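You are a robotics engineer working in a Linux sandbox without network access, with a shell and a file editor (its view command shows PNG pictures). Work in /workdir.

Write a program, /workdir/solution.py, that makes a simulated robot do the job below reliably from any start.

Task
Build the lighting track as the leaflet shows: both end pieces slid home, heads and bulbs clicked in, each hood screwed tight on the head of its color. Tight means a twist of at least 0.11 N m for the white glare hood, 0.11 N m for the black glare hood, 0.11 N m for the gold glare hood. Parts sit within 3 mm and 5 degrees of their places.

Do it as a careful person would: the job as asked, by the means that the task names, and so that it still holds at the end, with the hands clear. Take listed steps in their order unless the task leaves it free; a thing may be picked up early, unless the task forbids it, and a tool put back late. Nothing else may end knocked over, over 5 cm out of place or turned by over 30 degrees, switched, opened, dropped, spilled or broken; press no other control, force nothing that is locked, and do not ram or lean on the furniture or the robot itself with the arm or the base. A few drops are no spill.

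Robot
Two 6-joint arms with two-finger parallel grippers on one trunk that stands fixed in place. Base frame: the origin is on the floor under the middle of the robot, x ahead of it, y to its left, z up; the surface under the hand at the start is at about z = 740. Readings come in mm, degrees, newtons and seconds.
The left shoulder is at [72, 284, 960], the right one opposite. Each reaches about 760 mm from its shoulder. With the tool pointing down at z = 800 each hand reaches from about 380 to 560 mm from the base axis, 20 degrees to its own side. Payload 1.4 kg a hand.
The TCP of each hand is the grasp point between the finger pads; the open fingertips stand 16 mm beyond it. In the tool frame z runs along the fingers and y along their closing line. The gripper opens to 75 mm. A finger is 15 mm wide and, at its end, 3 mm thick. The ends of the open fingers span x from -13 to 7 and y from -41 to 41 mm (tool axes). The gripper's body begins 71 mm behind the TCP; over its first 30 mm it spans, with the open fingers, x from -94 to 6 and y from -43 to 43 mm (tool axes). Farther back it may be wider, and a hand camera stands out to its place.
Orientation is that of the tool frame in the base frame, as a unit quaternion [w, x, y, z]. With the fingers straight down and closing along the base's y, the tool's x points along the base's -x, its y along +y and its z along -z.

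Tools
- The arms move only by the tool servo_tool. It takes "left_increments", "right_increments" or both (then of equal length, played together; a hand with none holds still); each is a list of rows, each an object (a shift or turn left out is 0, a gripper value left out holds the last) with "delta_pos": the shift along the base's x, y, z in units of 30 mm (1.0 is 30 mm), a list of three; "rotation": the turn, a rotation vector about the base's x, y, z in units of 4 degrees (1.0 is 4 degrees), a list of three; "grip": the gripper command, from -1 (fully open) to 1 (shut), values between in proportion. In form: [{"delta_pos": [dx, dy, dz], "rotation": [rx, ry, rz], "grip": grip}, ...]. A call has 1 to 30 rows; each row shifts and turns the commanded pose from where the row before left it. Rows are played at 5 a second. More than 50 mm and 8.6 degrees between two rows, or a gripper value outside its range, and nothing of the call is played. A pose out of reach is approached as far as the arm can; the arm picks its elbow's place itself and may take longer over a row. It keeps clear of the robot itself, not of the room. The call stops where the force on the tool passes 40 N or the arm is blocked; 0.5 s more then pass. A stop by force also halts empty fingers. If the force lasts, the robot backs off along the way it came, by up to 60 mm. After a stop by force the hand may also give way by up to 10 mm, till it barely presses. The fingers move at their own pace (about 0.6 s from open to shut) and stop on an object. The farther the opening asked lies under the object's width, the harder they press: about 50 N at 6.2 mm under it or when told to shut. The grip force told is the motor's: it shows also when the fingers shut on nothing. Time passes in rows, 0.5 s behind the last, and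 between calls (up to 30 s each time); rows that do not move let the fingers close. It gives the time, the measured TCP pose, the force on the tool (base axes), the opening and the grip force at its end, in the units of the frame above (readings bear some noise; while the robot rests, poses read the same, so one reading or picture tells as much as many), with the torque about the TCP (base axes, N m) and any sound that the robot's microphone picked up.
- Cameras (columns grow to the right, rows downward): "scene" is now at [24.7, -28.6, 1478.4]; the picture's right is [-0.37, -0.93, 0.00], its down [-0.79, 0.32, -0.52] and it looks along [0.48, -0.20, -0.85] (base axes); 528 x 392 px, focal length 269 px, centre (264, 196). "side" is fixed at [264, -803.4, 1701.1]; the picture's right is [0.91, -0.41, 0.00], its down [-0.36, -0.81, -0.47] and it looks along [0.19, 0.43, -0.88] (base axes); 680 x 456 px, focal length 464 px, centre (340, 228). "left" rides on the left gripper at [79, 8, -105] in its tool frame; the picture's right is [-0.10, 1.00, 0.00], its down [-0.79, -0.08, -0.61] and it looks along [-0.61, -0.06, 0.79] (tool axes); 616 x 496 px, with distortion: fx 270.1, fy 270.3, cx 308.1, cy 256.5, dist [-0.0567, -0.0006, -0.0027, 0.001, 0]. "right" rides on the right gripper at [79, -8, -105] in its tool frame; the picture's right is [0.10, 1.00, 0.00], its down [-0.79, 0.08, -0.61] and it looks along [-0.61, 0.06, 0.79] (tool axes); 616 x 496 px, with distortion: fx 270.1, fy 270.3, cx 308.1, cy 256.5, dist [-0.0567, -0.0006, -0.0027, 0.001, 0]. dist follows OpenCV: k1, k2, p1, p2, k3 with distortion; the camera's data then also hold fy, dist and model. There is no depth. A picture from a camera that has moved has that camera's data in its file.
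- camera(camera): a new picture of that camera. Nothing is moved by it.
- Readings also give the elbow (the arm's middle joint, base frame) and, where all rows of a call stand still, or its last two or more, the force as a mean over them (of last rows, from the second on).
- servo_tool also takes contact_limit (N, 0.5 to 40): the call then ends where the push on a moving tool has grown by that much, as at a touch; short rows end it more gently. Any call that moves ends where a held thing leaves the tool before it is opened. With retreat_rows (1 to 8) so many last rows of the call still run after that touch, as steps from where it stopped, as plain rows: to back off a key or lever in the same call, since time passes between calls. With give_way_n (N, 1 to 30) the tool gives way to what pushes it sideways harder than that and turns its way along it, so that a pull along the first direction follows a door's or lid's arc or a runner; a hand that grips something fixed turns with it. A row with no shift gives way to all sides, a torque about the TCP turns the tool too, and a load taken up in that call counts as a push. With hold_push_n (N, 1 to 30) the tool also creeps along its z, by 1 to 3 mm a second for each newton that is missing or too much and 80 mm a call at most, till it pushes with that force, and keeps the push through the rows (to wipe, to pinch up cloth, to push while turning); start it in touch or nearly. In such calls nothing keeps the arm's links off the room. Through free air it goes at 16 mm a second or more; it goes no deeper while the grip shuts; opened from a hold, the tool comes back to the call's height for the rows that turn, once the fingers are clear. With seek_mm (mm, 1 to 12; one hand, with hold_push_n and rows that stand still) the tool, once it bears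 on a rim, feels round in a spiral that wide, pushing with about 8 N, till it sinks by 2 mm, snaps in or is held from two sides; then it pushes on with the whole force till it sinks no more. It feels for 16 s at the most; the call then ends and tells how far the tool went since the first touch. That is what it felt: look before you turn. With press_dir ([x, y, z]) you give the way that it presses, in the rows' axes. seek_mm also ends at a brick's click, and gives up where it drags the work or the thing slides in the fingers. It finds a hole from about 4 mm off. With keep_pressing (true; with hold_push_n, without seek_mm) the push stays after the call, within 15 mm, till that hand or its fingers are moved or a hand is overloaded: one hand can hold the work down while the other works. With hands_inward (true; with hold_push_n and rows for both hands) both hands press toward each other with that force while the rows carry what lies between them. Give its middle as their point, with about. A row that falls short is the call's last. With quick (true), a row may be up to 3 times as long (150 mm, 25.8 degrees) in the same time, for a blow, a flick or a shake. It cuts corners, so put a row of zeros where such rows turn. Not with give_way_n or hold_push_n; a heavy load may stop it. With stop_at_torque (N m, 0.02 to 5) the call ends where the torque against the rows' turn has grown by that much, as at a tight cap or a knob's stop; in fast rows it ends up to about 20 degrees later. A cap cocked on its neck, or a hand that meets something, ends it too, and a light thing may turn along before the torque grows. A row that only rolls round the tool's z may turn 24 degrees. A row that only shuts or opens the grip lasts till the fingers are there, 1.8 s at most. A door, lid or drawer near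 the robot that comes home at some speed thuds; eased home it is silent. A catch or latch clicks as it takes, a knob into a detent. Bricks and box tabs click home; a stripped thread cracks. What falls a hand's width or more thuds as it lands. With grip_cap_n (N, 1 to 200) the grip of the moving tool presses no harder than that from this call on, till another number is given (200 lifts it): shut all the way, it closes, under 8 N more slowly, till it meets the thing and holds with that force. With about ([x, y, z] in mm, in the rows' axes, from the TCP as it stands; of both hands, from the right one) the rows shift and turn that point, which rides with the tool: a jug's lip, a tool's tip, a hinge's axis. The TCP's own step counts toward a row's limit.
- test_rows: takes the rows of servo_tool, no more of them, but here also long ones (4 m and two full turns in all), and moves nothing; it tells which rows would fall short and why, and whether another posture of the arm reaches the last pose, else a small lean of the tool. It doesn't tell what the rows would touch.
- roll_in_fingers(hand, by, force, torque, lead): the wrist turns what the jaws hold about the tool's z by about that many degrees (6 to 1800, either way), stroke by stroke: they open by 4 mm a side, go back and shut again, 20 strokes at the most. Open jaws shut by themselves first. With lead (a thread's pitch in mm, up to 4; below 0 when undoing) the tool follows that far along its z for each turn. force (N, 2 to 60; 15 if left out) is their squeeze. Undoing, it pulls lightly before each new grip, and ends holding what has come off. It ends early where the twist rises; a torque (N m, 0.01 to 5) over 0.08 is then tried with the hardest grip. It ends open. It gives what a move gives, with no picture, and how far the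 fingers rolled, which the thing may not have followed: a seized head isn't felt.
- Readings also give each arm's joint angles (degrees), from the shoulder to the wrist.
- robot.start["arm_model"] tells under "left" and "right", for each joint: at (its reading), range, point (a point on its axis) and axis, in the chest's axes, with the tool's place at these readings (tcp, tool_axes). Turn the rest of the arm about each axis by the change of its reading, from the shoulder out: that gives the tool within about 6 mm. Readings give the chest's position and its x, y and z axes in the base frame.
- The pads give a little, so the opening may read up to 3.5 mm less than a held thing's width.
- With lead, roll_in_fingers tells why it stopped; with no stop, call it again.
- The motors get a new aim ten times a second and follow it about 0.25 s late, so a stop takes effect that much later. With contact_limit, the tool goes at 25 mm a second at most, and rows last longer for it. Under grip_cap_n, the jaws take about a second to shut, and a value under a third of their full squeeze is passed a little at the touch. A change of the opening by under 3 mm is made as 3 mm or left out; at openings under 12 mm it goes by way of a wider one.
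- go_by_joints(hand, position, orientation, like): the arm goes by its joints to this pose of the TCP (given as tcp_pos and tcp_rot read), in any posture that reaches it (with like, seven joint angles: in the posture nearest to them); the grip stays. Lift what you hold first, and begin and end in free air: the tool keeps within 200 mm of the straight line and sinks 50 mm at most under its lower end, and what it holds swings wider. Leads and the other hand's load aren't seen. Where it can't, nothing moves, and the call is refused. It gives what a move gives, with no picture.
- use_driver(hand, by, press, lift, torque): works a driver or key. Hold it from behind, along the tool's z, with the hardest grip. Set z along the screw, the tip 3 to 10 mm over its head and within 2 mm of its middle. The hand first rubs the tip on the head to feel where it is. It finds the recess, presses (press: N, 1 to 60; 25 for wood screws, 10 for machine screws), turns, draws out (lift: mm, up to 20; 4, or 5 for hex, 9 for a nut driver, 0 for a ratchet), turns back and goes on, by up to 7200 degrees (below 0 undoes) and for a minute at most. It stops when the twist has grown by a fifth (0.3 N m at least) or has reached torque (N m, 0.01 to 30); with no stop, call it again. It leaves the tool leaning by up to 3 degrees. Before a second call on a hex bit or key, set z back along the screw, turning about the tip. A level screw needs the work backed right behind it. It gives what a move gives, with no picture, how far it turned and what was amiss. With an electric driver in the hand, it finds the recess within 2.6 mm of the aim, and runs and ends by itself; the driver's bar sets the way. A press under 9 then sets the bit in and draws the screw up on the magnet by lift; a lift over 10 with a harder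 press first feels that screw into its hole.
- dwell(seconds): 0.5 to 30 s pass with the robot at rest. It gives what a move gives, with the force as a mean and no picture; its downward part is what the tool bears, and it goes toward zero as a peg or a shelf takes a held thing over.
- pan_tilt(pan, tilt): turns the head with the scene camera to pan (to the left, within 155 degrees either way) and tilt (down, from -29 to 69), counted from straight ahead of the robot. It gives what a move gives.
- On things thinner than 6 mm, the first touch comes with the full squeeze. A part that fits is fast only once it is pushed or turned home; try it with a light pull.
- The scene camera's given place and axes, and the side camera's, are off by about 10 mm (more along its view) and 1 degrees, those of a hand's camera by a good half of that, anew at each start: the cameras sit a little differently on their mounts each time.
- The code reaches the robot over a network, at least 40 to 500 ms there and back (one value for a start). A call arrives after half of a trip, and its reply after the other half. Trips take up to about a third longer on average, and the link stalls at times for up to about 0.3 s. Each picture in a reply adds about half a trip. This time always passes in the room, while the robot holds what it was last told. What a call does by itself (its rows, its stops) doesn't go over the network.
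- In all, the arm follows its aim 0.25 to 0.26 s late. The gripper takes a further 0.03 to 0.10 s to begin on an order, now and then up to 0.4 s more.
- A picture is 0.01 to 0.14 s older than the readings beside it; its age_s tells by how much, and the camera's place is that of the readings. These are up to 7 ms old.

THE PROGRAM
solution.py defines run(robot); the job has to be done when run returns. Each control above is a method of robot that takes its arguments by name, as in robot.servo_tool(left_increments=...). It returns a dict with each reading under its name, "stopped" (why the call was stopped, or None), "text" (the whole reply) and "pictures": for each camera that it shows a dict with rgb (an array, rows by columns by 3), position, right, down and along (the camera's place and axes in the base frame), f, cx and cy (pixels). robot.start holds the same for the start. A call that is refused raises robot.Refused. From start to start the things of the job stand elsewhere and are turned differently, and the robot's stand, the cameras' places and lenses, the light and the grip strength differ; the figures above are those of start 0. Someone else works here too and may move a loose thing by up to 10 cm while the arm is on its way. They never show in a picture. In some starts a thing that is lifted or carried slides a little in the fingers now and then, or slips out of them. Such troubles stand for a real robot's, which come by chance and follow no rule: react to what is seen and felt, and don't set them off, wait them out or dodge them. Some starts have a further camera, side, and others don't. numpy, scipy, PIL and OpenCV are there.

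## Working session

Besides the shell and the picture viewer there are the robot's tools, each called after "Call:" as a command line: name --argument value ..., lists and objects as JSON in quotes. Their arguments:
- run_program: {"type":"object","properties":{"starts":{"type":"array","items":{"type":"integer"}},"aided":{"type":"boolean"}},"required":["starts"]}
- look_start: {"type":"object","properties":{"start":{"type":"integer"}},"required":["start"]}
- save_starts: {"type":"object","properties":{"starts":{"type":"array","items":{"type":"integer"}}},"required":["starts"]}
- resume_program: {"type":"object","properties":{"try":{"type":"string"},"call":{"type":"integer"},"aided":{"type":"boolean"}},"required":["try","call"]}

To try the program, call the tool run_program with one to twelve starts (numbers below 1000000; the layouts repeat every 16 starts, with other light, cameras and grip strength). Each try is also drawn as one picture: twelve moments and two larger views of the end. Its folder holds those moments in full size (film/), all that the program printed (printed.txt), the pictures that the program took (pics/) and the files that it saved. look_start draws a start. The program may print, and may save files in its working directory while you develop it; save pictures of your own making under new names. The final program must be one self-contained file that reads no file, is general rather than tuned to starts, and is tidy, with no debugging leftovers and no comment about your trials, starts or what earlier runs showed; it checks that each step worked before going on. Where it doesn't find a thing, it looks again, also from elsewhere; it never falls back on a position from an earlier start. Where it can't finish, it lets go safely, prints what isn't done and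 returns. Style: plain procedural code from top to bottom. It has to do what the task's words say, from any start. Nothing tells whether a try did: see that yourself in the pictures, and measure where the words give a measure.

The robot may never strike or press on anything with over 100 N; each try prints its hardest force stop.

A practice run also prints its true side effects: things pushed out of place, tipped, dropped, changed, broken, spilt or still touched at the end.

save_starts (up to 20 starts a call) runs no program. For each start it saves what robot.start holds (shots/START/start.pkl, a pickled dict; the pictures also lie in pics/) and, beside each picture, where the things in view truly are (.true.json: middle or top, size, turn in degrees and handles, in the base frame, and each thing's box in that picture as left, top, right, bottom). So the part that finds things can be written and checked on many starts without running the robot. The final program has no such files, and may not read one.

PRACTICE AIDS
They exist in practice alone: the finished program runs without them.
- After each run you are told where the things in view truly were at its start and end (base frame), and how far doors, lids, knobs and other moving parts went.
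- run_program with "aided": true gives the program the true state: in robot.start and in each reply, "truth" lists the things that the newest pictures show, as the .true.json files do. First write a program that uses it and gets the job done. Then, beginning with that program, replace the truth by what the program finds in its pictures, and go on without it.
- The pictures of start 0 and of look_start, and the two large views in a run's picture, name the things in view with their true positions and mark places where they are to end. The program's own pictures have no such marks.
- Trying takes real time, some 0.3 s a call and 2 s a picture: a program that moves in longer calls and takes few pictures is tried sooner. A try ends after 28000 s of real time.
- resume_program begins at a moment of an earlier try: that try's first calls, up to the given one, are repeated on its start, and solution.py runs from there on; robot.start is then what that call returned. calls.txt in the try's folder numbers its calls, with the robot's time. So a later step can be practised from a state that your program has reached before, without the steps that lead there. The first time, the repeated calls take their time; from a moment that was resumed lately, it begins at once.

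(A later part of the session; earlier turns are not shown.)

```bash
cd /workdir; ls; ls src dev runs | head -200
```

```text
__pycache__
dev
pics
runs
shots
solution.py
solution_035.py
solution_037.py
src
src_026
src_027
src_028
src_029
src_032
src_033
src_034
src_035
src_037
start0
dev:
ba.py
build.sh
calls.py
devlog.py
dv.py
e1.py
e10.py
e11.py
e12.py
e13.py
e14.py
e15.py
e2.py
e3.py
e4.py
e5.py
e6.py
e7.py
e8.py
e9.py
ed.py
em.py
em1.py
em2.py
em3.py
em4.py
ex.py
fg.py
fg2.py
fg3.py
final.py
found0.pkl
found1.pkl
found10.pkl
found11.pkl
found12.pkl
found13.pkl
found2.pkl
found4.pkl
found5.pkl
found7.pkl
found8.pkl
found9.pkl
full.py
gb.py
hoods.pkl
k0.py
kin.py
layouts.pkl
lib.py
mc_a.txt
mc_b.txt
mock.py
mods.py
mont.py
notes.py
p1.py
p2.py
p3.py
p4.py
p5.py
p6.py
p7.py
plot.py
replay.py
sh1.py
sh2.py
show.py
t1.py
t10.py
t100.py
t101.py
t102.py
t103.py
t104.py
t105.py
t106.py
t11.py
t12.py
t13.py
t14.py
t15.py
t16.py
t17.py
t18.py
t19.py
t2.py
t20.py
t21.py
t22.py
t23.py
t24.py
t25.py
t26.py
t27.py
t28.py
t29.py
t3.py
t30.py
t31.py
t32.py
t33.py
t34.py
t35.py
t36.py
t37.py
t38.py
t4.py
t40.py
t41.py
t42.py
t43.py
t44.py
t45.py
t46.py
t47.py
t48.py
t49.py
t5.py
t50.py
t51.py
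t52.py
t53.py
t54.py
t55.py
t56.py
t57.py
t58.py
t59.py
t6.py
t60.py
t61.py
t62.py
t63.py
t64.py
t65.py
t66.py
t67.py
t68.py
t69.py
t7.py
t70.py
t71.py
t72.py
t73.py
t74.py
t75.py
t76.py
t77.py
t78.py
t79.py
t8.py
t80.py
t81.py
t82.py
t83.py
t84.py
t85.py
t86.py
t87.py
t88.py
t89.py
t9.py
t90.py
t91.py
t92.py
t93.py
t94.py
t95.py
t96.py
t97.py
t98.py
t99.py
tru.py
unused.py
vis0.py

runs:
002_start3
003_start3
004_start3
005_start19
005_start3
005_start6
006_start3
007_start0
007_start1
007_start10
007_start11
007_start12
007_start13
007_start2
007_start4
007_start5
007_start7
007_start8
007_start9
008_start10
009_start10
035 (clean, unaided 100-111): 11/12; 106 failed: 'no place for the gold head' and kept holding it. solution_035.py = that build
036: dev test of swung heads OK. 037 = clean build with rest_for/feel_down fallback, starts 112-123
037: 10/12; 119 planner loop with end cap; 120 bulb moved to (821,-328) no grasp; 112 hood 3mm off (head tilted)
```

```bash
cd /workdir; diff -r src_037 src; cat src/s10_fitting.py
```

```text
diff -r src_037/s08_planning.py src/s08_planning.py
236c236
<     """Many poses of the tool with its shut fingertips just over the flat top of an end piece, or of a lying head's adapter."""
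---
>     """Many poses of the tool with its shut fingertips just over a part's flat top; on a bulb, over the near edge."""
241,242c241,245
<     corners = apply(thing['T'], thing['model']['solids'][thing['kind'] == 'head']['hull'])
<     top = corners[np.argsort(corners[:, 2])[4:]].mean(0)
---
>     if thing['kind'] == 'bulb':
>         top = apply(thing['T'], [0, 0, 25.5]) - 18 * unit(outward * [1, 1, 0])
>     else:
>         corners = apply(thing['T'], thing['model']['solids'][thing['kind'] == 'head']['hull'])
>         top = corners[np.argsort(corners[:, 2])[4:]].mean(0)
331a335,341
> def tipping(thing):
>     """A bulb that stands just beyond the fingers' grasp, with a leg that tips it over toward the robot; or None."""
>     stranded = thing['kind'] == 'bulb' and thing['T'][2, 2] > 0.99 and not entered(thing) and hardship(thing) == np.inf
>     leg = plan_drag(thing) if stranded else None
>     return leg and (thing, leg)
> 
> 
334c344
<     choice = fetching(thing) or carrying(thing, 1.5) or carrying(thing, -1.5)
---
>     choice = fetching(thing) or carrying(thing, 1.5) or carrying(thing, -1.5) or tipping(thing)
diff -r src_037/s09_handling.py src/s09_handling.py
240c240
<     steady = RESTS[thing['kind']][:STEADY_RESTS[thing['kind']]]
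---
>     steady, alike = RESTS[thing['kind']][:STEADY_RESTS[thing['kind']]], grasps(thing)['alike']
242c242
<     rests = (np.concatenate([rests] if planned is None else [planned[None], rests])[:, None] @ grasps(thing)['alike']).reshape(-1, 4, 4)
---
>     rests = (np.concatenate([rests] if planned is None else [planned[None], rests])[:, None] @ alike).reshape(-1, 4, 4)
245c245
<         costs += 10 * (length(place(rests) - place(planned)) > 1) + angle_between(rests[:, :3, 2], planned[:3, 2]) / 20
---
>         costs += 10 * (np.arange(len(rests)) >= len(alike)) + angle_between(rests[:, :3, 2], planned[:3, 2]) / 20
251,252c251,252
<         tipping = abs(angle_between(rests[:, :3, 2], UP) - angle_between(steady[0][:3, 2], UP))
<         costs = resting_costs(hand, rests) + tipping / 10 + rests[:, 2, 3] / 4
---
>         tilt = abs(angle_between(rests[:, :3, 2], UP) - angle_between(steady[0][:3, 2], UP))
>         costs = resting_costs(hand, rests) + tilt / 10 + rests[:, 2, 3] / 4
282c282
<     thing.update(T=levelled(thing, thing['T']), shunned=0.0, lain=thing['lain'] + [rest])
---
>     thing.update(T=levelled(thing, thing['T']), shunned=0.0, lain=thing['lain'] + [rest if planned is None else planned])


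# ---------------------------------------------------------------- fitting
# Here tool is always the pose of the tool that puts the held part home.

ON_BOARD = np.array([0, 0, -5.0])   # keeps an end piece down while it slides
SLIDES = [(0, 2), (0, 1.2), (1.8, 2.2), (-1.8, 2.2), (0, 3), (3.2, 2), (-3.2, 2)]   # aside, dip of the nose
TAPS = [(0, 0, 0), (0, 0, 0), (1.2, 0, 0), (-1.2, 0, 0), (0, 1.3, 0), (0, -1.3, 0), (0, 0, 4), (0, 0, -4)]   # along, across, turned
TIGHT = 0.27     # the twist (N m) that a hood is given: the 0.11 asked for, and a margin for the reading
THREAD = 1100.0  # a hood goes on by about this angle


def way_left(hand, tool):
    """Where the tool stands, counted from the given pose."""
    return between(tool, loaded_tool(hand))[:3]


def relax(hand):
    """Stops bearing on the work, so that the hand does not spring when it opens."""
    bear(hand, shift(0, 0, -0.5) @ loaded_tool(hand), NO_FORCE)


def sliding_stance(thing, tool, short, aside=0.0, dip=2.0):
    """The tool's pose with an end piece on the board, so far short of home; its nose dips to clear the track's lip."""
    ahead = forward(thing)
    across = np.cross(UP, ahead)
    mouth = apply(THINGS['track']['T'], [0, -np.sign(ahead[1]) * TRACK_HALF, BOARD_TOP])
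    return offset(aside * across - short * ahead - UP) @ turned_about(mouth, across * dip * min(1, short / 8)) @ tool


def slide(hand, thing, tool, forces, least, *manner):
    """Pushes an end piece along the board with each of the forces, steering as it goes. Gives how far short of home it is then."""
    ahead, trim = forward(thing), np.zeros(6)
    for force in forces:
        stance = sliding_stance(thing, tool, max(-way_left(hand, tool) @ ahead - 6, least), *manner)
        bear(hand, nudged(stance, trim), ON_BOARD + force * ahead)
        miss = between(stance, loaded_tool(hand)) * np.r_[abs(np.cross(UP, ahead)), 1, 1, 1]
        trim = np.clip(trim - 0.5 * miss, -3, 3) * bool(manner)
        note('slide', force, between(tool, loaded_tool(hand)))
    return -way_left(hand, tool) @ ahead


def enter_track(hand, thing, home, tool):
    """Sets an end piece on the board and slides its tongue into the track. Gives the tool's pose, aimed anew if need be."""
    for manner in SLIDES:
        aimed = hang_at(hand, shift(0, 0, 3.5) @ sliding_stance(thing, tool, 19, *manner))
        bear(hand, shift(0, 0, -4.5) @ aimed, NO_FORCE)
        note('land', manner, between(tool, loaded_tool(hand)))
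        if slide(hand, thing, tool, (2, 3, 4, 5, 7), 6, *manner) < RIM[thing['kind']] - 3.5:
            return tool
        bear(hand, shift(0, 0, 2) @ sliding_stance(thing, tool, 22), NO_FORCE)
        move_straight(hand, offset(way_in(thing)[0]) @ tool, 5)
        tool = aim(hand, home)
    raise Setback(f'the {thing["name"]} does not enter the track')


def enter_from_above(hand, thing, home, tool):
    """Sets the part down lightly at one spot after another until it sinks in. Gives the tool's pose, aimed anew if need be."""
    rim = RIM[thing['kind']]
    for x, y, yaw in np.multiply(TAPS, 1.8 if thing['kind'] == 'hood' else 1):
        aimed = hang_at(hand, home @ shift(x, y, rim + 1.5) @ rz(yaw) @ inverse(home) @ tool)
        bear(hand, shift(0, 0, -3.5) @ aimed, NO_FORCE)
        bear(hand, shift(0, 0, -5) @ aimed, [0, 0, -5])
        note('tap', way_left(hand, tool))
        if thing['kind'] == 'head' and rim - 3 < way_left(hand, tool)[2] < rim - 0.8:   # its tongue is a tight fit
            bear(hand, shift(0, 0, -7) @ aimed, [0, 0, -9])
            note('tap2', way_left(hand, tool))
        if way_left(hand, tool)[2] < rim - (2.5 if thing['kind'] == 'head' else 3.2):
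            return tool
        bear(hand, shift(0, 0, 8) @ aimed, NO_FORCE)
        tool = aim(hand, home)
    raise Setback(f'the {thing["name"]} does not go in')


def press_down(hand, tool, most):
    """Presses the held part down, harder as long as it resists, up to the most force. Tells whether it clicked."""
    trim, force, height = np.zeros(6), 3, way_left(hand, tool)[2]
    while force <= most and 'snap' not in ARM[hand]['heard']:
        bear(hand, shift(0, 0, max(height - 3, -1)) @ nudged(tool, trim), [0, 0, -force])
        miss = between(tool, loaded_tool(hand))
        note('press', force, miss, ARM[hand]['heard'])
        if length(miss[:2]) > 6 or miss[2] < -6:
            break
        force += 0 if height - miss[2] > 2 else 3
        trim, height = np.clip(trim - 0.5 * miss * [1, 1, 0, 1, 1, 1], -4, 4), miss[2]
    return 'snap' in ARM[hand]['heard']


def holds_fast(hand):
    """Tries the held part with a light pull."""
    relax(hand)
    start = tool_of(hand)
    bear(hand, shift(0, 0, 4) @ start, [0, 0, 3])
    return way_left(hand, start)[2] < 2.5


def stroke_range(hand, thing, stance):
    """The angles about a hood's axis between which the hand can turn it, keeping clear of the joints' limits if it may."""
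    angles = np.arange(-150, 151, 5.0)
    tools = stance(angles)
    margin, spare = joint_margin(joints_for(hand, tools)), room(tools, hand_points(hand, OPEN), obstacles_but(thing))
    for least, enough in ((11, 70), (6, 25)):
        blocked = angles[(margin < least) | (spare < 4)]
        low, high = max([*blocked[blocked < 0], -155]) + 5, min([*blocked[blocked > 0], 155]) - 5
        if high - low >= enough:
            low = max(low, min(-75, high - 150))
            return low, min(high, low + 150)
    raise Setback(f'there is no room to turn the {thing["name"]}')


def screw(hand, thing, tool):
    """Turns a hood on stroke by stroke, in small steps toward the end. Tells whether it got tight."""
    arm = ARM[hand]
    axis = place(tool @ arm['hold'])
    sweep = length((place(arm_frames(hand, joints_of(hand))[3]) - axis)[:2])
    pace = np.clip(np.degrees(8 / sweep), 2, 7)

    def stance(angle):
        return shift(0, 0, 2.5) @ turned_about(axis, np.multiply.outer(angle, UP)) @ tool

    def arc(start, end):
        swing = abs(np.diff(joints_for(hand, stance(np.linspace(start, end, 9)))[:, :5], axis=0)).max() * 8
        return stance(np.linspace(start, end, int(max(abs(end - start) / pace, swing / 4.5)) + 2))

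    low, high = stroke_range(hand, thing, stance)
    thing['T'] = tool_of(hand) @ arm['hold']
    arm.update(load=None, hold=None)
    angle, twists, most = 0.0, [0.1, 0.1], thing['turned'] + THREAD + 400
    while thing['turned'] < most:
        if angle <= low or 'pop' in arm['heard']:
            relax(hand)
            if 'pop' in arm['heard']:   # the head has come loose
                arm['heard'] = ''
                press_down(hand, shift(0, 0, -2.5) @ stance(angle), 30)
                relax(hand)
            set_grip(hand, OPEN)
            play(hand, joints_for(hand, arc(angle, high)[1:]))
            settle(hand, stance(high), 1.5)
            set_grip(hand, 0)
            angle = high
        if not 52 < width_of(hand) < 62:
            raise Setback(f'the {thing["name"]} is not between the fingers')
        idle = np.median(twists[:25])
        near_end = thing['turned'] > THREAD - 120
        step = 2.5 if max(twists[-2:]) > idle + 0.1 or near_end and len(twists) < 5 else 8 if near_end else 40
        end = max(angle - step, low)
        twists.append(bear_along(hand, arc(angle, end), [0, 0, -4])[hand + '_ft_torque'][2])
        thing['turned'], angle = thing['turned'] + angle - end, end
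        note('twist', thing['turned'], twists[-1], between(stance(angle), tool_of(hand)))
        if twists[-1] > idle + TIGHT:
            bear(hand, shift(0, 0, -2.5) @ stance(angle + 2.5), [0, 0, -10])
            return True
    return False


def fit(hand, thing):
    """Takes the held part home, lets go and looks whether it sits as it should."""
    kind, resumed = thing['kind'], entered(thing)
    if resumed:
        home = nearest_home(thing)
        tool = aim(hand, home)
    else:
        back_off(hand)
        check_hold(hand)
        home, tool = line_up(hand, thing)
        thing['turned'] = 0.0
    ARM[hand]['heard'] = ''
    if not resumed:
        mark(thing, 'lined', hand=hand, home=home, tool=tool)
        tool = (enter_track if kind in END_PIECES else enter_from_above)(hand, thing, home, tool)
    if kind in END_PIECES:
        fast = slide(hand, thing, tool, (10, 14, 18, 22, 10, 3), 0) < 7
        aside = way_left(hand, tool) * abs(np.cross(UP, forward(thing)))
        slide(hand, thing, offset(aside) @ tool, (3,), 0)   # so that the hand does not spring sideways when it opens
    elif kind == 'hood':
        press_down(hand, tool, 21 if thing['turned'] else 6)
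        if way_left(hand, tool)[2] > 10:
            raise Setback(f'the {thing["name"]} does not come down to its thread')
        if not resumed and angle_between(tool[:3, 2], np.negative(UP)) > 22:
            return take_anew(hand, thing)
        fast = screw(hand, thing, tool)
    else:
        fast = press_down(hand, tool, 30) or holds_fast(hand)
        if not fast and not resumed:
            raise Setback(f'the {thing["name"]} does not click in')
    if kind not in END_PIECES:
        relax(hand)
    let_go(hand)
    if not (sits_home(look(hand), thing, slack=1.1 if kind in END_PIECES and not resumed else 1.8) and fast):
        raise Setback(f'the {thing["name"]} is not fast in its place')
    thing.update(T=home_of(thing), fitted=True)


def take_anew(hand, thing):
    """Leaves a hood standing on its thread, so that it can be taken again with the hand more upright."""
    relax(hand)
    let_go(hand)
    thing.update(T=shift(0, 0, 4.5) @ home_of(thing), shunned=0.0)


def sits_home(view, thing, least=0.4, slack=1.8):
    """Corrects the pose of a part at its place from a close view. Tells whether it is home, but for the slack."""
    home, seen, back = nearest_home(thing), local_shift(view, thing), -forward(thing)
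    starts = [seen @ offset(short * back) @ home for short in np.arange(0, RIM[thing['kind']], 3)]
    fits = [fit_edges(view, thing['model'], T, T, spring(3, 3, 3, 3, 3, 3), known_things(thing), (5, 4, 3, 2, 2)) for T in starts]
    best = max(fits, key=lambda fit: fit['support'] - 0.004 * length(between(starts[0], fit['T'])[:3]))
    miss = between(starts[0], best['T'])
    note('seat', best['support'], best['count'], miss)
    if best['support'] < least:
        lose(thing)
        return False
    thing['T'] = inverse(seen) @ best['T']
    return miss[:3] @ back < slack and length(miss[:3]) < 3 and length(miss[3:]) < 4.5 and abs(miss[5]) < 3
```

```bash
cd /workdir; cat src/s11_job.py; cat src/s09_handling.py
```

```text
# ---------------------------------------------------------------- the job

def survey(robot):
    """Calibrates both arms and finds every thing on the table."""
    begin(robot)
    views = [view for hand in HANDS for view in calibrate(hand)]
    find_leaflet(views)
    search(views)
    bulbs = [t for t in THINGS.values() if t['kind'] == 'bulb' and t['T'] is not None]
    for bulb, T in zip(bulbs, sorted((t['T'] for t in bulbs), key=lambda T: -T[1, 3])):
        bulb['T'] = T


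def shun(thing, leg):
    """Makes grasps like the one that has just failed less welcome."""
    table = grasps(thing)
    alike = length(between(leg['grasp'], table['alike'][:, None] @ table['poses'])[..., 3:]) < 25
    thing['shunned'] = thing['shunned'] + 3 * alike * (np.array(HANDS) == leg['hand'])[:, None, None]


def free_hands():
    """Gets the hands empty and away from the work, after a step that went wrong."""
    for hand in HANDS:
        thing = ARM[hand]['load']
        if thing:
            thing['T'] = tool_of(hand) @ ARM[hand]['hold']
        if thing and not caught(thing):
            relax(hand)
            back_off(hand)
            measure_hold(hand, look(hand))
            put_down(hand)
        elif thing or arm_room(hand, joints_of(hand)[None])[0, 0] < 15:
            relax(hand)
            let_go(hand)


def find_again(thing):
    """Looks for a part that has got lost: first at its place, if it was near that, and then all over the table."""
    if 'last' in thing and length((thing['last'] - place(home_of(thing)))[:2]) < 40:
        for view in look_further(place(home_of(thing))[None], np.ones(1), 0):
            thing['T'] = home_of(thing)
            sits_home(view, thing, 0.6)
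    if thing['T'] is None:
        search([])
    if thing['T'] is None:
        raise Setback(f'the {thing["name"]} is not to be seen')


def advance(thing):
    """Does the next thing that brings the part nearer to being fitted."""
    free_hands()
    for part in missing_things():
        if part is thing or 'last' in part:
            find_again(part)
    part, leg = next_leg(thing)
    note('leg', part['name'], leg['hand'], leg['cost'], 'drag' if 'step' in leg else leg['rest'] is not None, leg['opening'], angle_between((part['T'] @ leg['grasp'])[:3, 2], [0, 0, -1]))
    if 'step' in leg:
        return drag(part, leg)
    try:
        take_hold(part, leg)
        if leg['rest'] is None:
            fit(leg['hand'], part)
        else:
            back_off(leg['hand'])
            check_hold(leg['hand'])
            put_down(leg['hand'], leg['rest'])
    except Setback:
        shun(part, leg)
        raise


def install(thing):
    """Goes on with a part until it is fitted, or has cost too many moves or setbacks."""
    setbacks = 0
    for _ in range(16):
        try:
            advance(thing)
        except TROUBLES as setback:
            print(f'Trying again: {setback}.')
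            setbacks += 1
        if thing['fitted']:
            return
        if setbacks == 9:
            break
    raise Setback(f'the {thing["name"]} could not be fitted')


def clear_hands():
    for step in [free_hands] + [lambda hand=hand: park(hand) for hand in HANDS]:
        try:
            step()
        except TROUBLES as setback:
            print(f'While clearing the hands: {setback}.')


def run(robot):
    try:
        survey(robot)
        for name in STEPS:
            install(THINGS[name])
    except TROUBLES as setback:
        print(f'Giving up: {setback}.')
    clear_hands()
    undone = [name for name in STEPS if not THINGS[name]['fitted']]
    print('Not done: ' + ', '.join(undone) + '.' if undone else 'The lighting track is built.')


# ---------------------------------------------------------------- handling

def lose(thing):
    thing.update(last=place(thing['T']), T=None, fitted=False)


def close_fit(view, thing, T, stiffness, others, reach=14):
    """Fits one thing to a close view, from about the pose T."""
    maps = loose_evidence(view, others)
    starts = [T, match(view, maps, thing['model'], T[None], reach, detail=70)[0][0]]
    fit = max((fit_edges(view, thing['model'], start, T, stiffness, others, (7, 5, 4, 3, 2)) for start in starts), key=lambda f: f['support'])
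    total, telling, _ = agreement(view, maps, thing['model'], fit['T'])
    fit['purity'] = total / max(telling, 50)
    return fit


def wrong_way_round(view, T):
    """Whether the end that a hood shows is not the one that the pose T would have it show; its top has the wider rim."""
    height = apply(inverse(T), place(view['T']))[2]
    spots = apply(T, np.multiply.outer(np.arange(20.2, 27, 0.4), apply(rz(np.arange(0, 360, 3)), [1, 0, 0])) + [0, 0, 23 * np.sign(height)])
    pixels = project(view, spots)[0]
    across = unit(np.gradient(pixels[0], axis=0))[:, ::-1] * [1, -1]
    plain = in_sight(view, spots).all(0) & (abs(((pixels[-1] - pixels[0]) * across).sum(1)) > 4)
    shades = np.log(cv2.remap(view['smooth'], pixels.astype(np.float32), None, cv2.INTER_LINEAR) / SHADES + 8) * plain[:, None]
    slopes = length(np.diff(shades, axis=0).reshape(len(shades) - 1, -1, 6, 3).mean(2)).sum(1)
    wide = (slopes[3:7].sum() + 0.02) / (slopes[10:14].sum() + 0.02)
    note('rim', height, plain.mean(), wide)
    return abs(height) > 35 and plain.mean() > 0.25 and (wide < 0.75 if height > 0 else wide > 2.2)


def inspect(hand, thing):
    """Looks at a lying part from close by and corrects its pose."""
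    view, T, others = look(hand), thing['T'], known_things(thing)
    flat = np.allclose(levelled(thing, shift(0, 0, 1) @ T), T, atol=0.2)
    stiffness = spring(4, 4, 0.5, 0.1, 0.1, 5) if flat else spring(4, 4, 2, 3, 3, 4)
    fit = close_fit(view, thing, T, stiffness, others)
    if thing['kind'] in END_PIECES and not entered(thing) and abs(T[2, 2]) > 0.9:
        turned_over = close_fit(view, thing, fit['T'] @ rx(180), stiffness, others)
        note('flip', fit['support'], turned_over['support'], T[2, 2])
        if turned_over['support'] > fit['support'] + 0.05 + 0.13 * T[2, 2]:
            fit = turned_over
    if fit['support'] < 0.6 and not entered(thing):
        starts = nudged(T, RANDOM.normal(0, 8, (16, 6)) * [0, 0, 0, 1, 1, 1])
        wider = max((close_fit(view, thing, start, spring(6, 6, 4, 8, 8, 8), others, 24) for start in starts), key=lambda f: f['support'])
        if wider['support'] > max(fit['support'] + 0.12, 0.6):
            fit = {**wider, 'T': levelled(thing, wider['T'])}
    note('inspect', thing['name'], fit['support'], fit['purity'], between(T, fit['T']))
    likely = fit['purity'] > 0.4 or entered(thing) or length(place(fit['T']) - place(T)) < 4
    if fit['support'] < (0.4 if likely else 0.6):
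        lose(thing)
        raise Setback(f'the {thing["name"]} is not where it was')
    if thing['kind'] == 'hood' and not entered(thing) and wrong_way_round(view, fit['T']):
        return fit['T'] @ rx(180)
    return fit['T']


def squared(hand, hold):
    """The hold nearest to the given one that the pads allow."""
    kind, middle = ARM[hand]['load']['kind'], ARM[hand]['pinch']
    yaw = np.degrees(np.arctan2(-hold[1, 0], hold[1, 1]))
    flat_sided = kind in END_PIECES or kind == 'head' and middle[2] < -14
    endwise = kind == 'head' and abs(hold[1, 2]) > 0.8
    pinch = offset(middle) @ (rx(90 * np.sign(hold[1, 2])) if endwise else rz(90 * round(yaw / 90) if flat_sided else yaw))
    frame = hold @ pinch
    return offset(place(frame) * [1, 0, 1]) @ ry(np.degrees(np.arctan2(frame[0, 2], frame[2, 2]))) @ inverse(pinch)


def measure_hold(hand, view):
    """Measures how the part sits between the fingers, where it may have slid, pivoted or spun. Gives the fit's support."""
    arm = ARM[hand]
    thing, tool, hold = arm['load'], view['tool'], squared(hand, arm['hold'])
    axes = np.kron(np.eye(2), tool[:3, :3])
    stiffness = axes @ spring(3, 0.5, 3, 0.4, 5, 0.4) @ axes.T
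    thing['T'] = tool @ hold
    covers = [dict(model=gripper_model(view['width']), T=tool)] + [thing['base']] * bool(entered(thing))
    bare = {**view, 'clear': view['inside']}

    def best_fits(holds, reaches):
        starts = [tool @ squared(hand, start) for start in holds]
        fits = [fit_edges(bare, thing['model'], T, T, stiffness, covers, reaches) for T in starts]
        changes = between(tool @ hold, np.array([fit['T'] for fit in fits]))
        marks = [fit['closeness'] for fit in fits] - 0.003 * length(changes[:, :3]) - 0.003 * length(changes[:, 3:])
        return [fits[i] for i in np.argsort(-marks)[:3]]

    def best_slide(x, z, pivot):
        rough = best_fits(shift(x, 0, PAD + z) @ ry(pivot) @ shift(0, 0, -PAD) @ hold, (8, 5, 3))
        spins = rz(np.arange(-12, 13, 3) if thing['kind'] == 'head' else [0])
        return best_fits(np.concatenate([inverse(tool) @ fit['T'] @ spins for fit in rough]), (4, 3, 2.5, 2, 2))[0]

    fit = best_slide(*grid((0, -5, 5), (0, -4, 4, 9), (0, -8, 8, -16, 16, -25, 25)))
    for pivots in (np.arange(-40, 41, 10), np.r_[-80:-49:10, 50:81:10]):
        if fit['support'] < 0.55:
            wider = best_slide(*grid(np.arange(-18, 19, 6), np.arange(-6, 25, 6), pivots))
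            fit = wider if wider['support'] > fit['support'] + 0.15 else fit
    if thing['kind'] in END_PIECES:   # they are too small to show a slight pivot
        kept = fit_edges(bare, thing['model'], tool @ hold, tool @ hold, spring(3, 3, 3, 0.1, 0.1, 0.1), covers)
        fit = kept if kept['closeness'] > fit['closeness'] - 0.08 else fit
    thing['T'], arm['hold'] = fit['T'], inverse(tool) @ fit['T']
    return fit['support']


def reach_for(thing, leg):
    """Brings the fingers to a part, looking at it twice on the way."""
    hand = leg['hand']
    set_grip(hand, leg['opening'])
    travel(hand, joints_for(hand, hover(thing['T'] @ leg['grasp'])))
    for short in (0.45, 0):
        thing['T'] = inspect(hand, thing)
        tool = thing['T'] @ leg['grasp']
        possible = stance_costs(hand, tool[None], leg['opening'], obstacles_but(thing), need=-3)[0] < np.inf
        if not (possible or entered(thing)) or length(between(tool_of(hand), tool)[3:]) > 45:
            raise Setback(f'the {thing["name"]} cannot be taken as planned')
        move_straight(hand, nudged(tool, short * between(tool, hover(tool))), 9)
    settle(hand, tool, 1.5)
    if length(place(tool_of(hand)) - place(tool)) > 2.5:
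        hang_at(hand, tool, 2.5)
    note('reach', between(tool, tool_of(hand)))
    if length(place(tool_of(hand)) - place(tool)) > 4:
        raise Setback(f'the fingers do not get to the {thing["name"]}')


def drag(thing, leg):
    """Draws a part over the table by bearing on it with the shut fingertips."""
    reach_for(thing, leg)
    hand, step = leg['hand'], leg['step']
    start = shift(0, 0, -TOUCH - 1) @ thing['T'] @ leg['grasp']
    bear(hand, start, [0, 0, -4])
    bear_along(hand, offset(np.linspace(0, 1, int(length(step) / 3))[:, None] * step) @ start, [0, 0, -4] + 2 * unit(step))
    note('drag', step, place(loaded_tool(hand)) - place(start))
    thing.update(T=offset((place(loaded_tool(hand)) - place(start)) * [1, 1, 0]) @ thing['T'], shunned=0.0)
    relax(hand)
    back_off(hand)
    thing['T'] = levelled(thing, inspect(hand, thing))


def take_hold(thing, leg):
    """Closes the fingers on a part."""
    reach_for(thing, leg)
    hand = leg['hand']
    hold = inverse(tool_of(hand)) @ thing['T']
    set_grip(hand, 0)
    if not -7 < width_of(hand) - leg['width'] < 4:
        set_grip(hand, leg['opening'])
        back_off(hand)
        raise Setback(f'the fingers missed the {thing["name"]}')
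    ARM[hand].update(load=thing, pinch=apply(leg['grasp'], [0, 0, PAD]), span=width_of(hand))
    ARM[hand]['hold'] = squared(hand, hold)


def back_off(hand):
    """Draws the hand straight away from the work, as far as the arm allows."""
    tool = tool_of(hand)
    for share in (1, 0.6, 0.3):
        for step in (place(hover(tool)) - place(tool), -HOVER * tool[:3, 2], [0, 0, HOVER]):
            T = offset(share * np.array(step)) @ tool
            if joint_margin(joints_for(hand, T)) > 1.5:
                return move_straight(hand, T, 10)


def check_hold(hand):
    """Looks at the held part to see how it sits in the fingers. Gives the view."""
    view, arm = look(hand), ARM[hand]
    thing, before = arm['load'], arm['hold']
    support = measure_hold(hand, view)
    note('hold', support)
    if support < 0.4 or length(between(before, arm['hold'])[3:]) > 45:
        raise Setback(f'the {thing["name"]} sits badly in the fingers')
    if thing['kind'] == 'hood' and not entered(thing) and wrong_way_round(view, thing['T']):
        arm.update(hold=arm['hold'] @ rx(180), pinch=apply(rx(180), arm['pinch']))
        raise Setback(f'the {thing["name"]} is the wrong way round')
    return view


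def local_shift(view, thing):
    """How far off a part's place appears in a close view, going by what carries it; as a pose to put before its home."""
    origin = place(home_of(thing))
    carriers = [t for t in known_things(thing) if t['kind'] == 'track' or t['fitted'] and length((place(t['T']) - origin)[:2]) < 15]
    seen = [visible_edges(view, t['model'], t['T'], known_things(t)) for t in carriers]
    points, normals = (np.vstack([edges[key] for edges in seen]) for key in ('X', 'normal'))
    near, stiffness, fits = length(points - origin) < 170, spring(2.5, 2.5, 2, 0.3, 0.3, 0.3), []
    for step in np.stack(grid(*[(0, -2.5, 2.5)] * 3, 0, 0, 0), -1):
        for reach in (5, 3, 2, 2):
            X = apply(nudged(offset(origin), step), points[near] - origin)
            pixels, depth = project(view, X)
            H, b, hits = edge_equations(view, dict(X=X, pixels=pixels, depth=depth, normal=normals[near]), reach, origin)
            step = step + np.linalg.solve(H + stiffness, b - stiffness @ step)
        fits.append((hits[2] - 0.3 * step[:3] @ step[:3], step))
    return nudged(offset(origin), max(fits, key=lambda fit: fit[0])[1]) @ offset(-origin)


def aim(hand, home):
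    """Looks at the held part and its place together. Gives the tool's pose that puts the part home."""
    return local_shift(check_hold(hand), ARM[hand]['load']) @ home @ inverse(ARM[hand]['hold'])


def line_up(hand, thing):
    """Brings the held part before its place. Gives its home pose and the tool's pose that puts it there."""
    way, homes = way_in(thing), home_of(thing) @ grasps(thing)['alike']
    tools = homes @ inverse(ARM[hand]['hold'])
    costs = stance_costs(hand, tools, opening_for(width_of(hand)), obstacles_but(thing), way, need=-1)
    costs += fitting_costs(hand, thing, tools)
    costs = with_strokes(costs) if thing['kind'] == 'hood' else costs
    if costs.min() == np.inf:
        raise Setback(f'the {thing["name"]} cannot be fitted as it is held')
    home = homes[costs.argmin()]
    travel(hand, joints_for(hand, offset(way[1]) @ home @ inverse(ARM[hand]['hold'])))
    tool = aim(hand, home)
    for _ in range(4):
        move_straight(hand, offset(way[0]) @ tool, 8)
        settle(hand, offset(way[0]) @ tool)
        tool = aim(hand, home)
        miss = between(offset(way[0]) @ tool, tool_of(hand))
        if length(miss[:3]) < 2 and length(miss[3:]) < 1.5:
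            break
    return home, tool


def let_go(hand):
    """Opens the fingers and backs the hand off."""
    arm = ARM[hand]
    if arm['load']:
        arm['load']['T'] = tool_of(hand) @ arm['hold']
    arm.update(load=None, hold=None)
    set_grip(hand, opening_for(width_of(hand)))
    back_off(hand)


def resting_costs(hand, rests):
    """The cost of setting the held part down in each of the poses."""
    tools = rests @ inverse(ARM[hand]['hold'])
    costs = stance_costs(hand, tools, opening_for(width_of(hand)), obstacles_but(ARM[hand]['load']), need=-1)
    return costs + length(place(tools) - place(tool_of(hand))) / 300


def rest_for(hand, planned):
    """The pose to set the held part down in: the planned one, else a steady one, else one that leaves it least far to tip."""
    thing = ARM[hand]['load']
    steady, alike = RESTS[thing['kind']][:STEADY_RESTS[thing['kind']]], grasps(thing)['alike']
    rests = free_places(thing, steady)
    rests = (np.concatenate([rests] if planned is None else [planned[None], rests])[:, None] @ alike).reshape(-1, 4, 4)
    costs = resting_costs(hand, rests)
    if planned is not None:
        costs += 10 * (np.arange(len(rests)) >= len(alike)) + angle_between(rests[:, :3, 2], planned[:3, 2]) / 20
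    elif thing['kind'] in ROUND:
        costs += angle_between(rests[:, :3, 2], UP) / 10
    if costs.min() == np.inf:
        rests = free_places(thing, ry(np.arange(-60, 61, 15)) @ DOWN @ pose(ARM[hand]['hold'][:3, :3], [0, 0, 0]))
        rests = np.concatenate([rests, shift(0, 0, 10) @ rests])
        tilt = abs(angle_between(rests[:, :3, 2], UP) - angle_between(steady[0][:3, 2], UP))
        costs = resting_costs(hand, rests) + tilt / 10 + rests[:, 2, 3] / 4
    if costs.min() == np.inf:
        raise Setback(f'there is no place for the {thing["name"]}')
    return rests[costs.argmin()]


def feel_down(hand, tool):
    """Comes in to the tool's pose step by step, but only until the held part meets the table."""
    for T in nudged(tool, np.linspace(0.9, 0, 13)[:, None] * between(tool, hover(tool))):
        stopped = bear(hand, T, NO_FORCE)['stopped']
        note('feel', between(T, tool_of(hand)), ROBOT['reading'][hand + '_contact_force'])
        if stopped or tool_of(hand)[2, 3] > T[2, 3] + 8:
            break
    relax(hand)


def put_down(hand, planned=None):
    """Sets the held part down in the planned pose or, failing that, on any free place."""
    thing, rest = ARM[hand]['load'], rest_for(hand, planned)
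    expected = rest @ inverse(ARM[hand]['hold'])
    travel(hand, joints_for(hand, hover(expected)))
    support = measure_hold(hand, look(hand))
    tool = rest @ inverse(ARM[hand]['hold'])
    note('down', support, between(expected, tool), angle_between(rest[:3, 2], UP))
    if support > 0.5 and length(between(expected, tool)[3:]) < 20:
        move_straight(hand, shift(0, 0, 6) @ tool, 12)
        move_straight(hand, tool, 3)
    else:
        feel_down(hand, expected)
    let_go(hand)
    thing.update(T=levelled(thing, thing['T']), shunned=0.0, lain=thing['lain'] + [rest if planned is None else planned])
    thing['T'] = levelled(thing, inspect(hand, thing))
```

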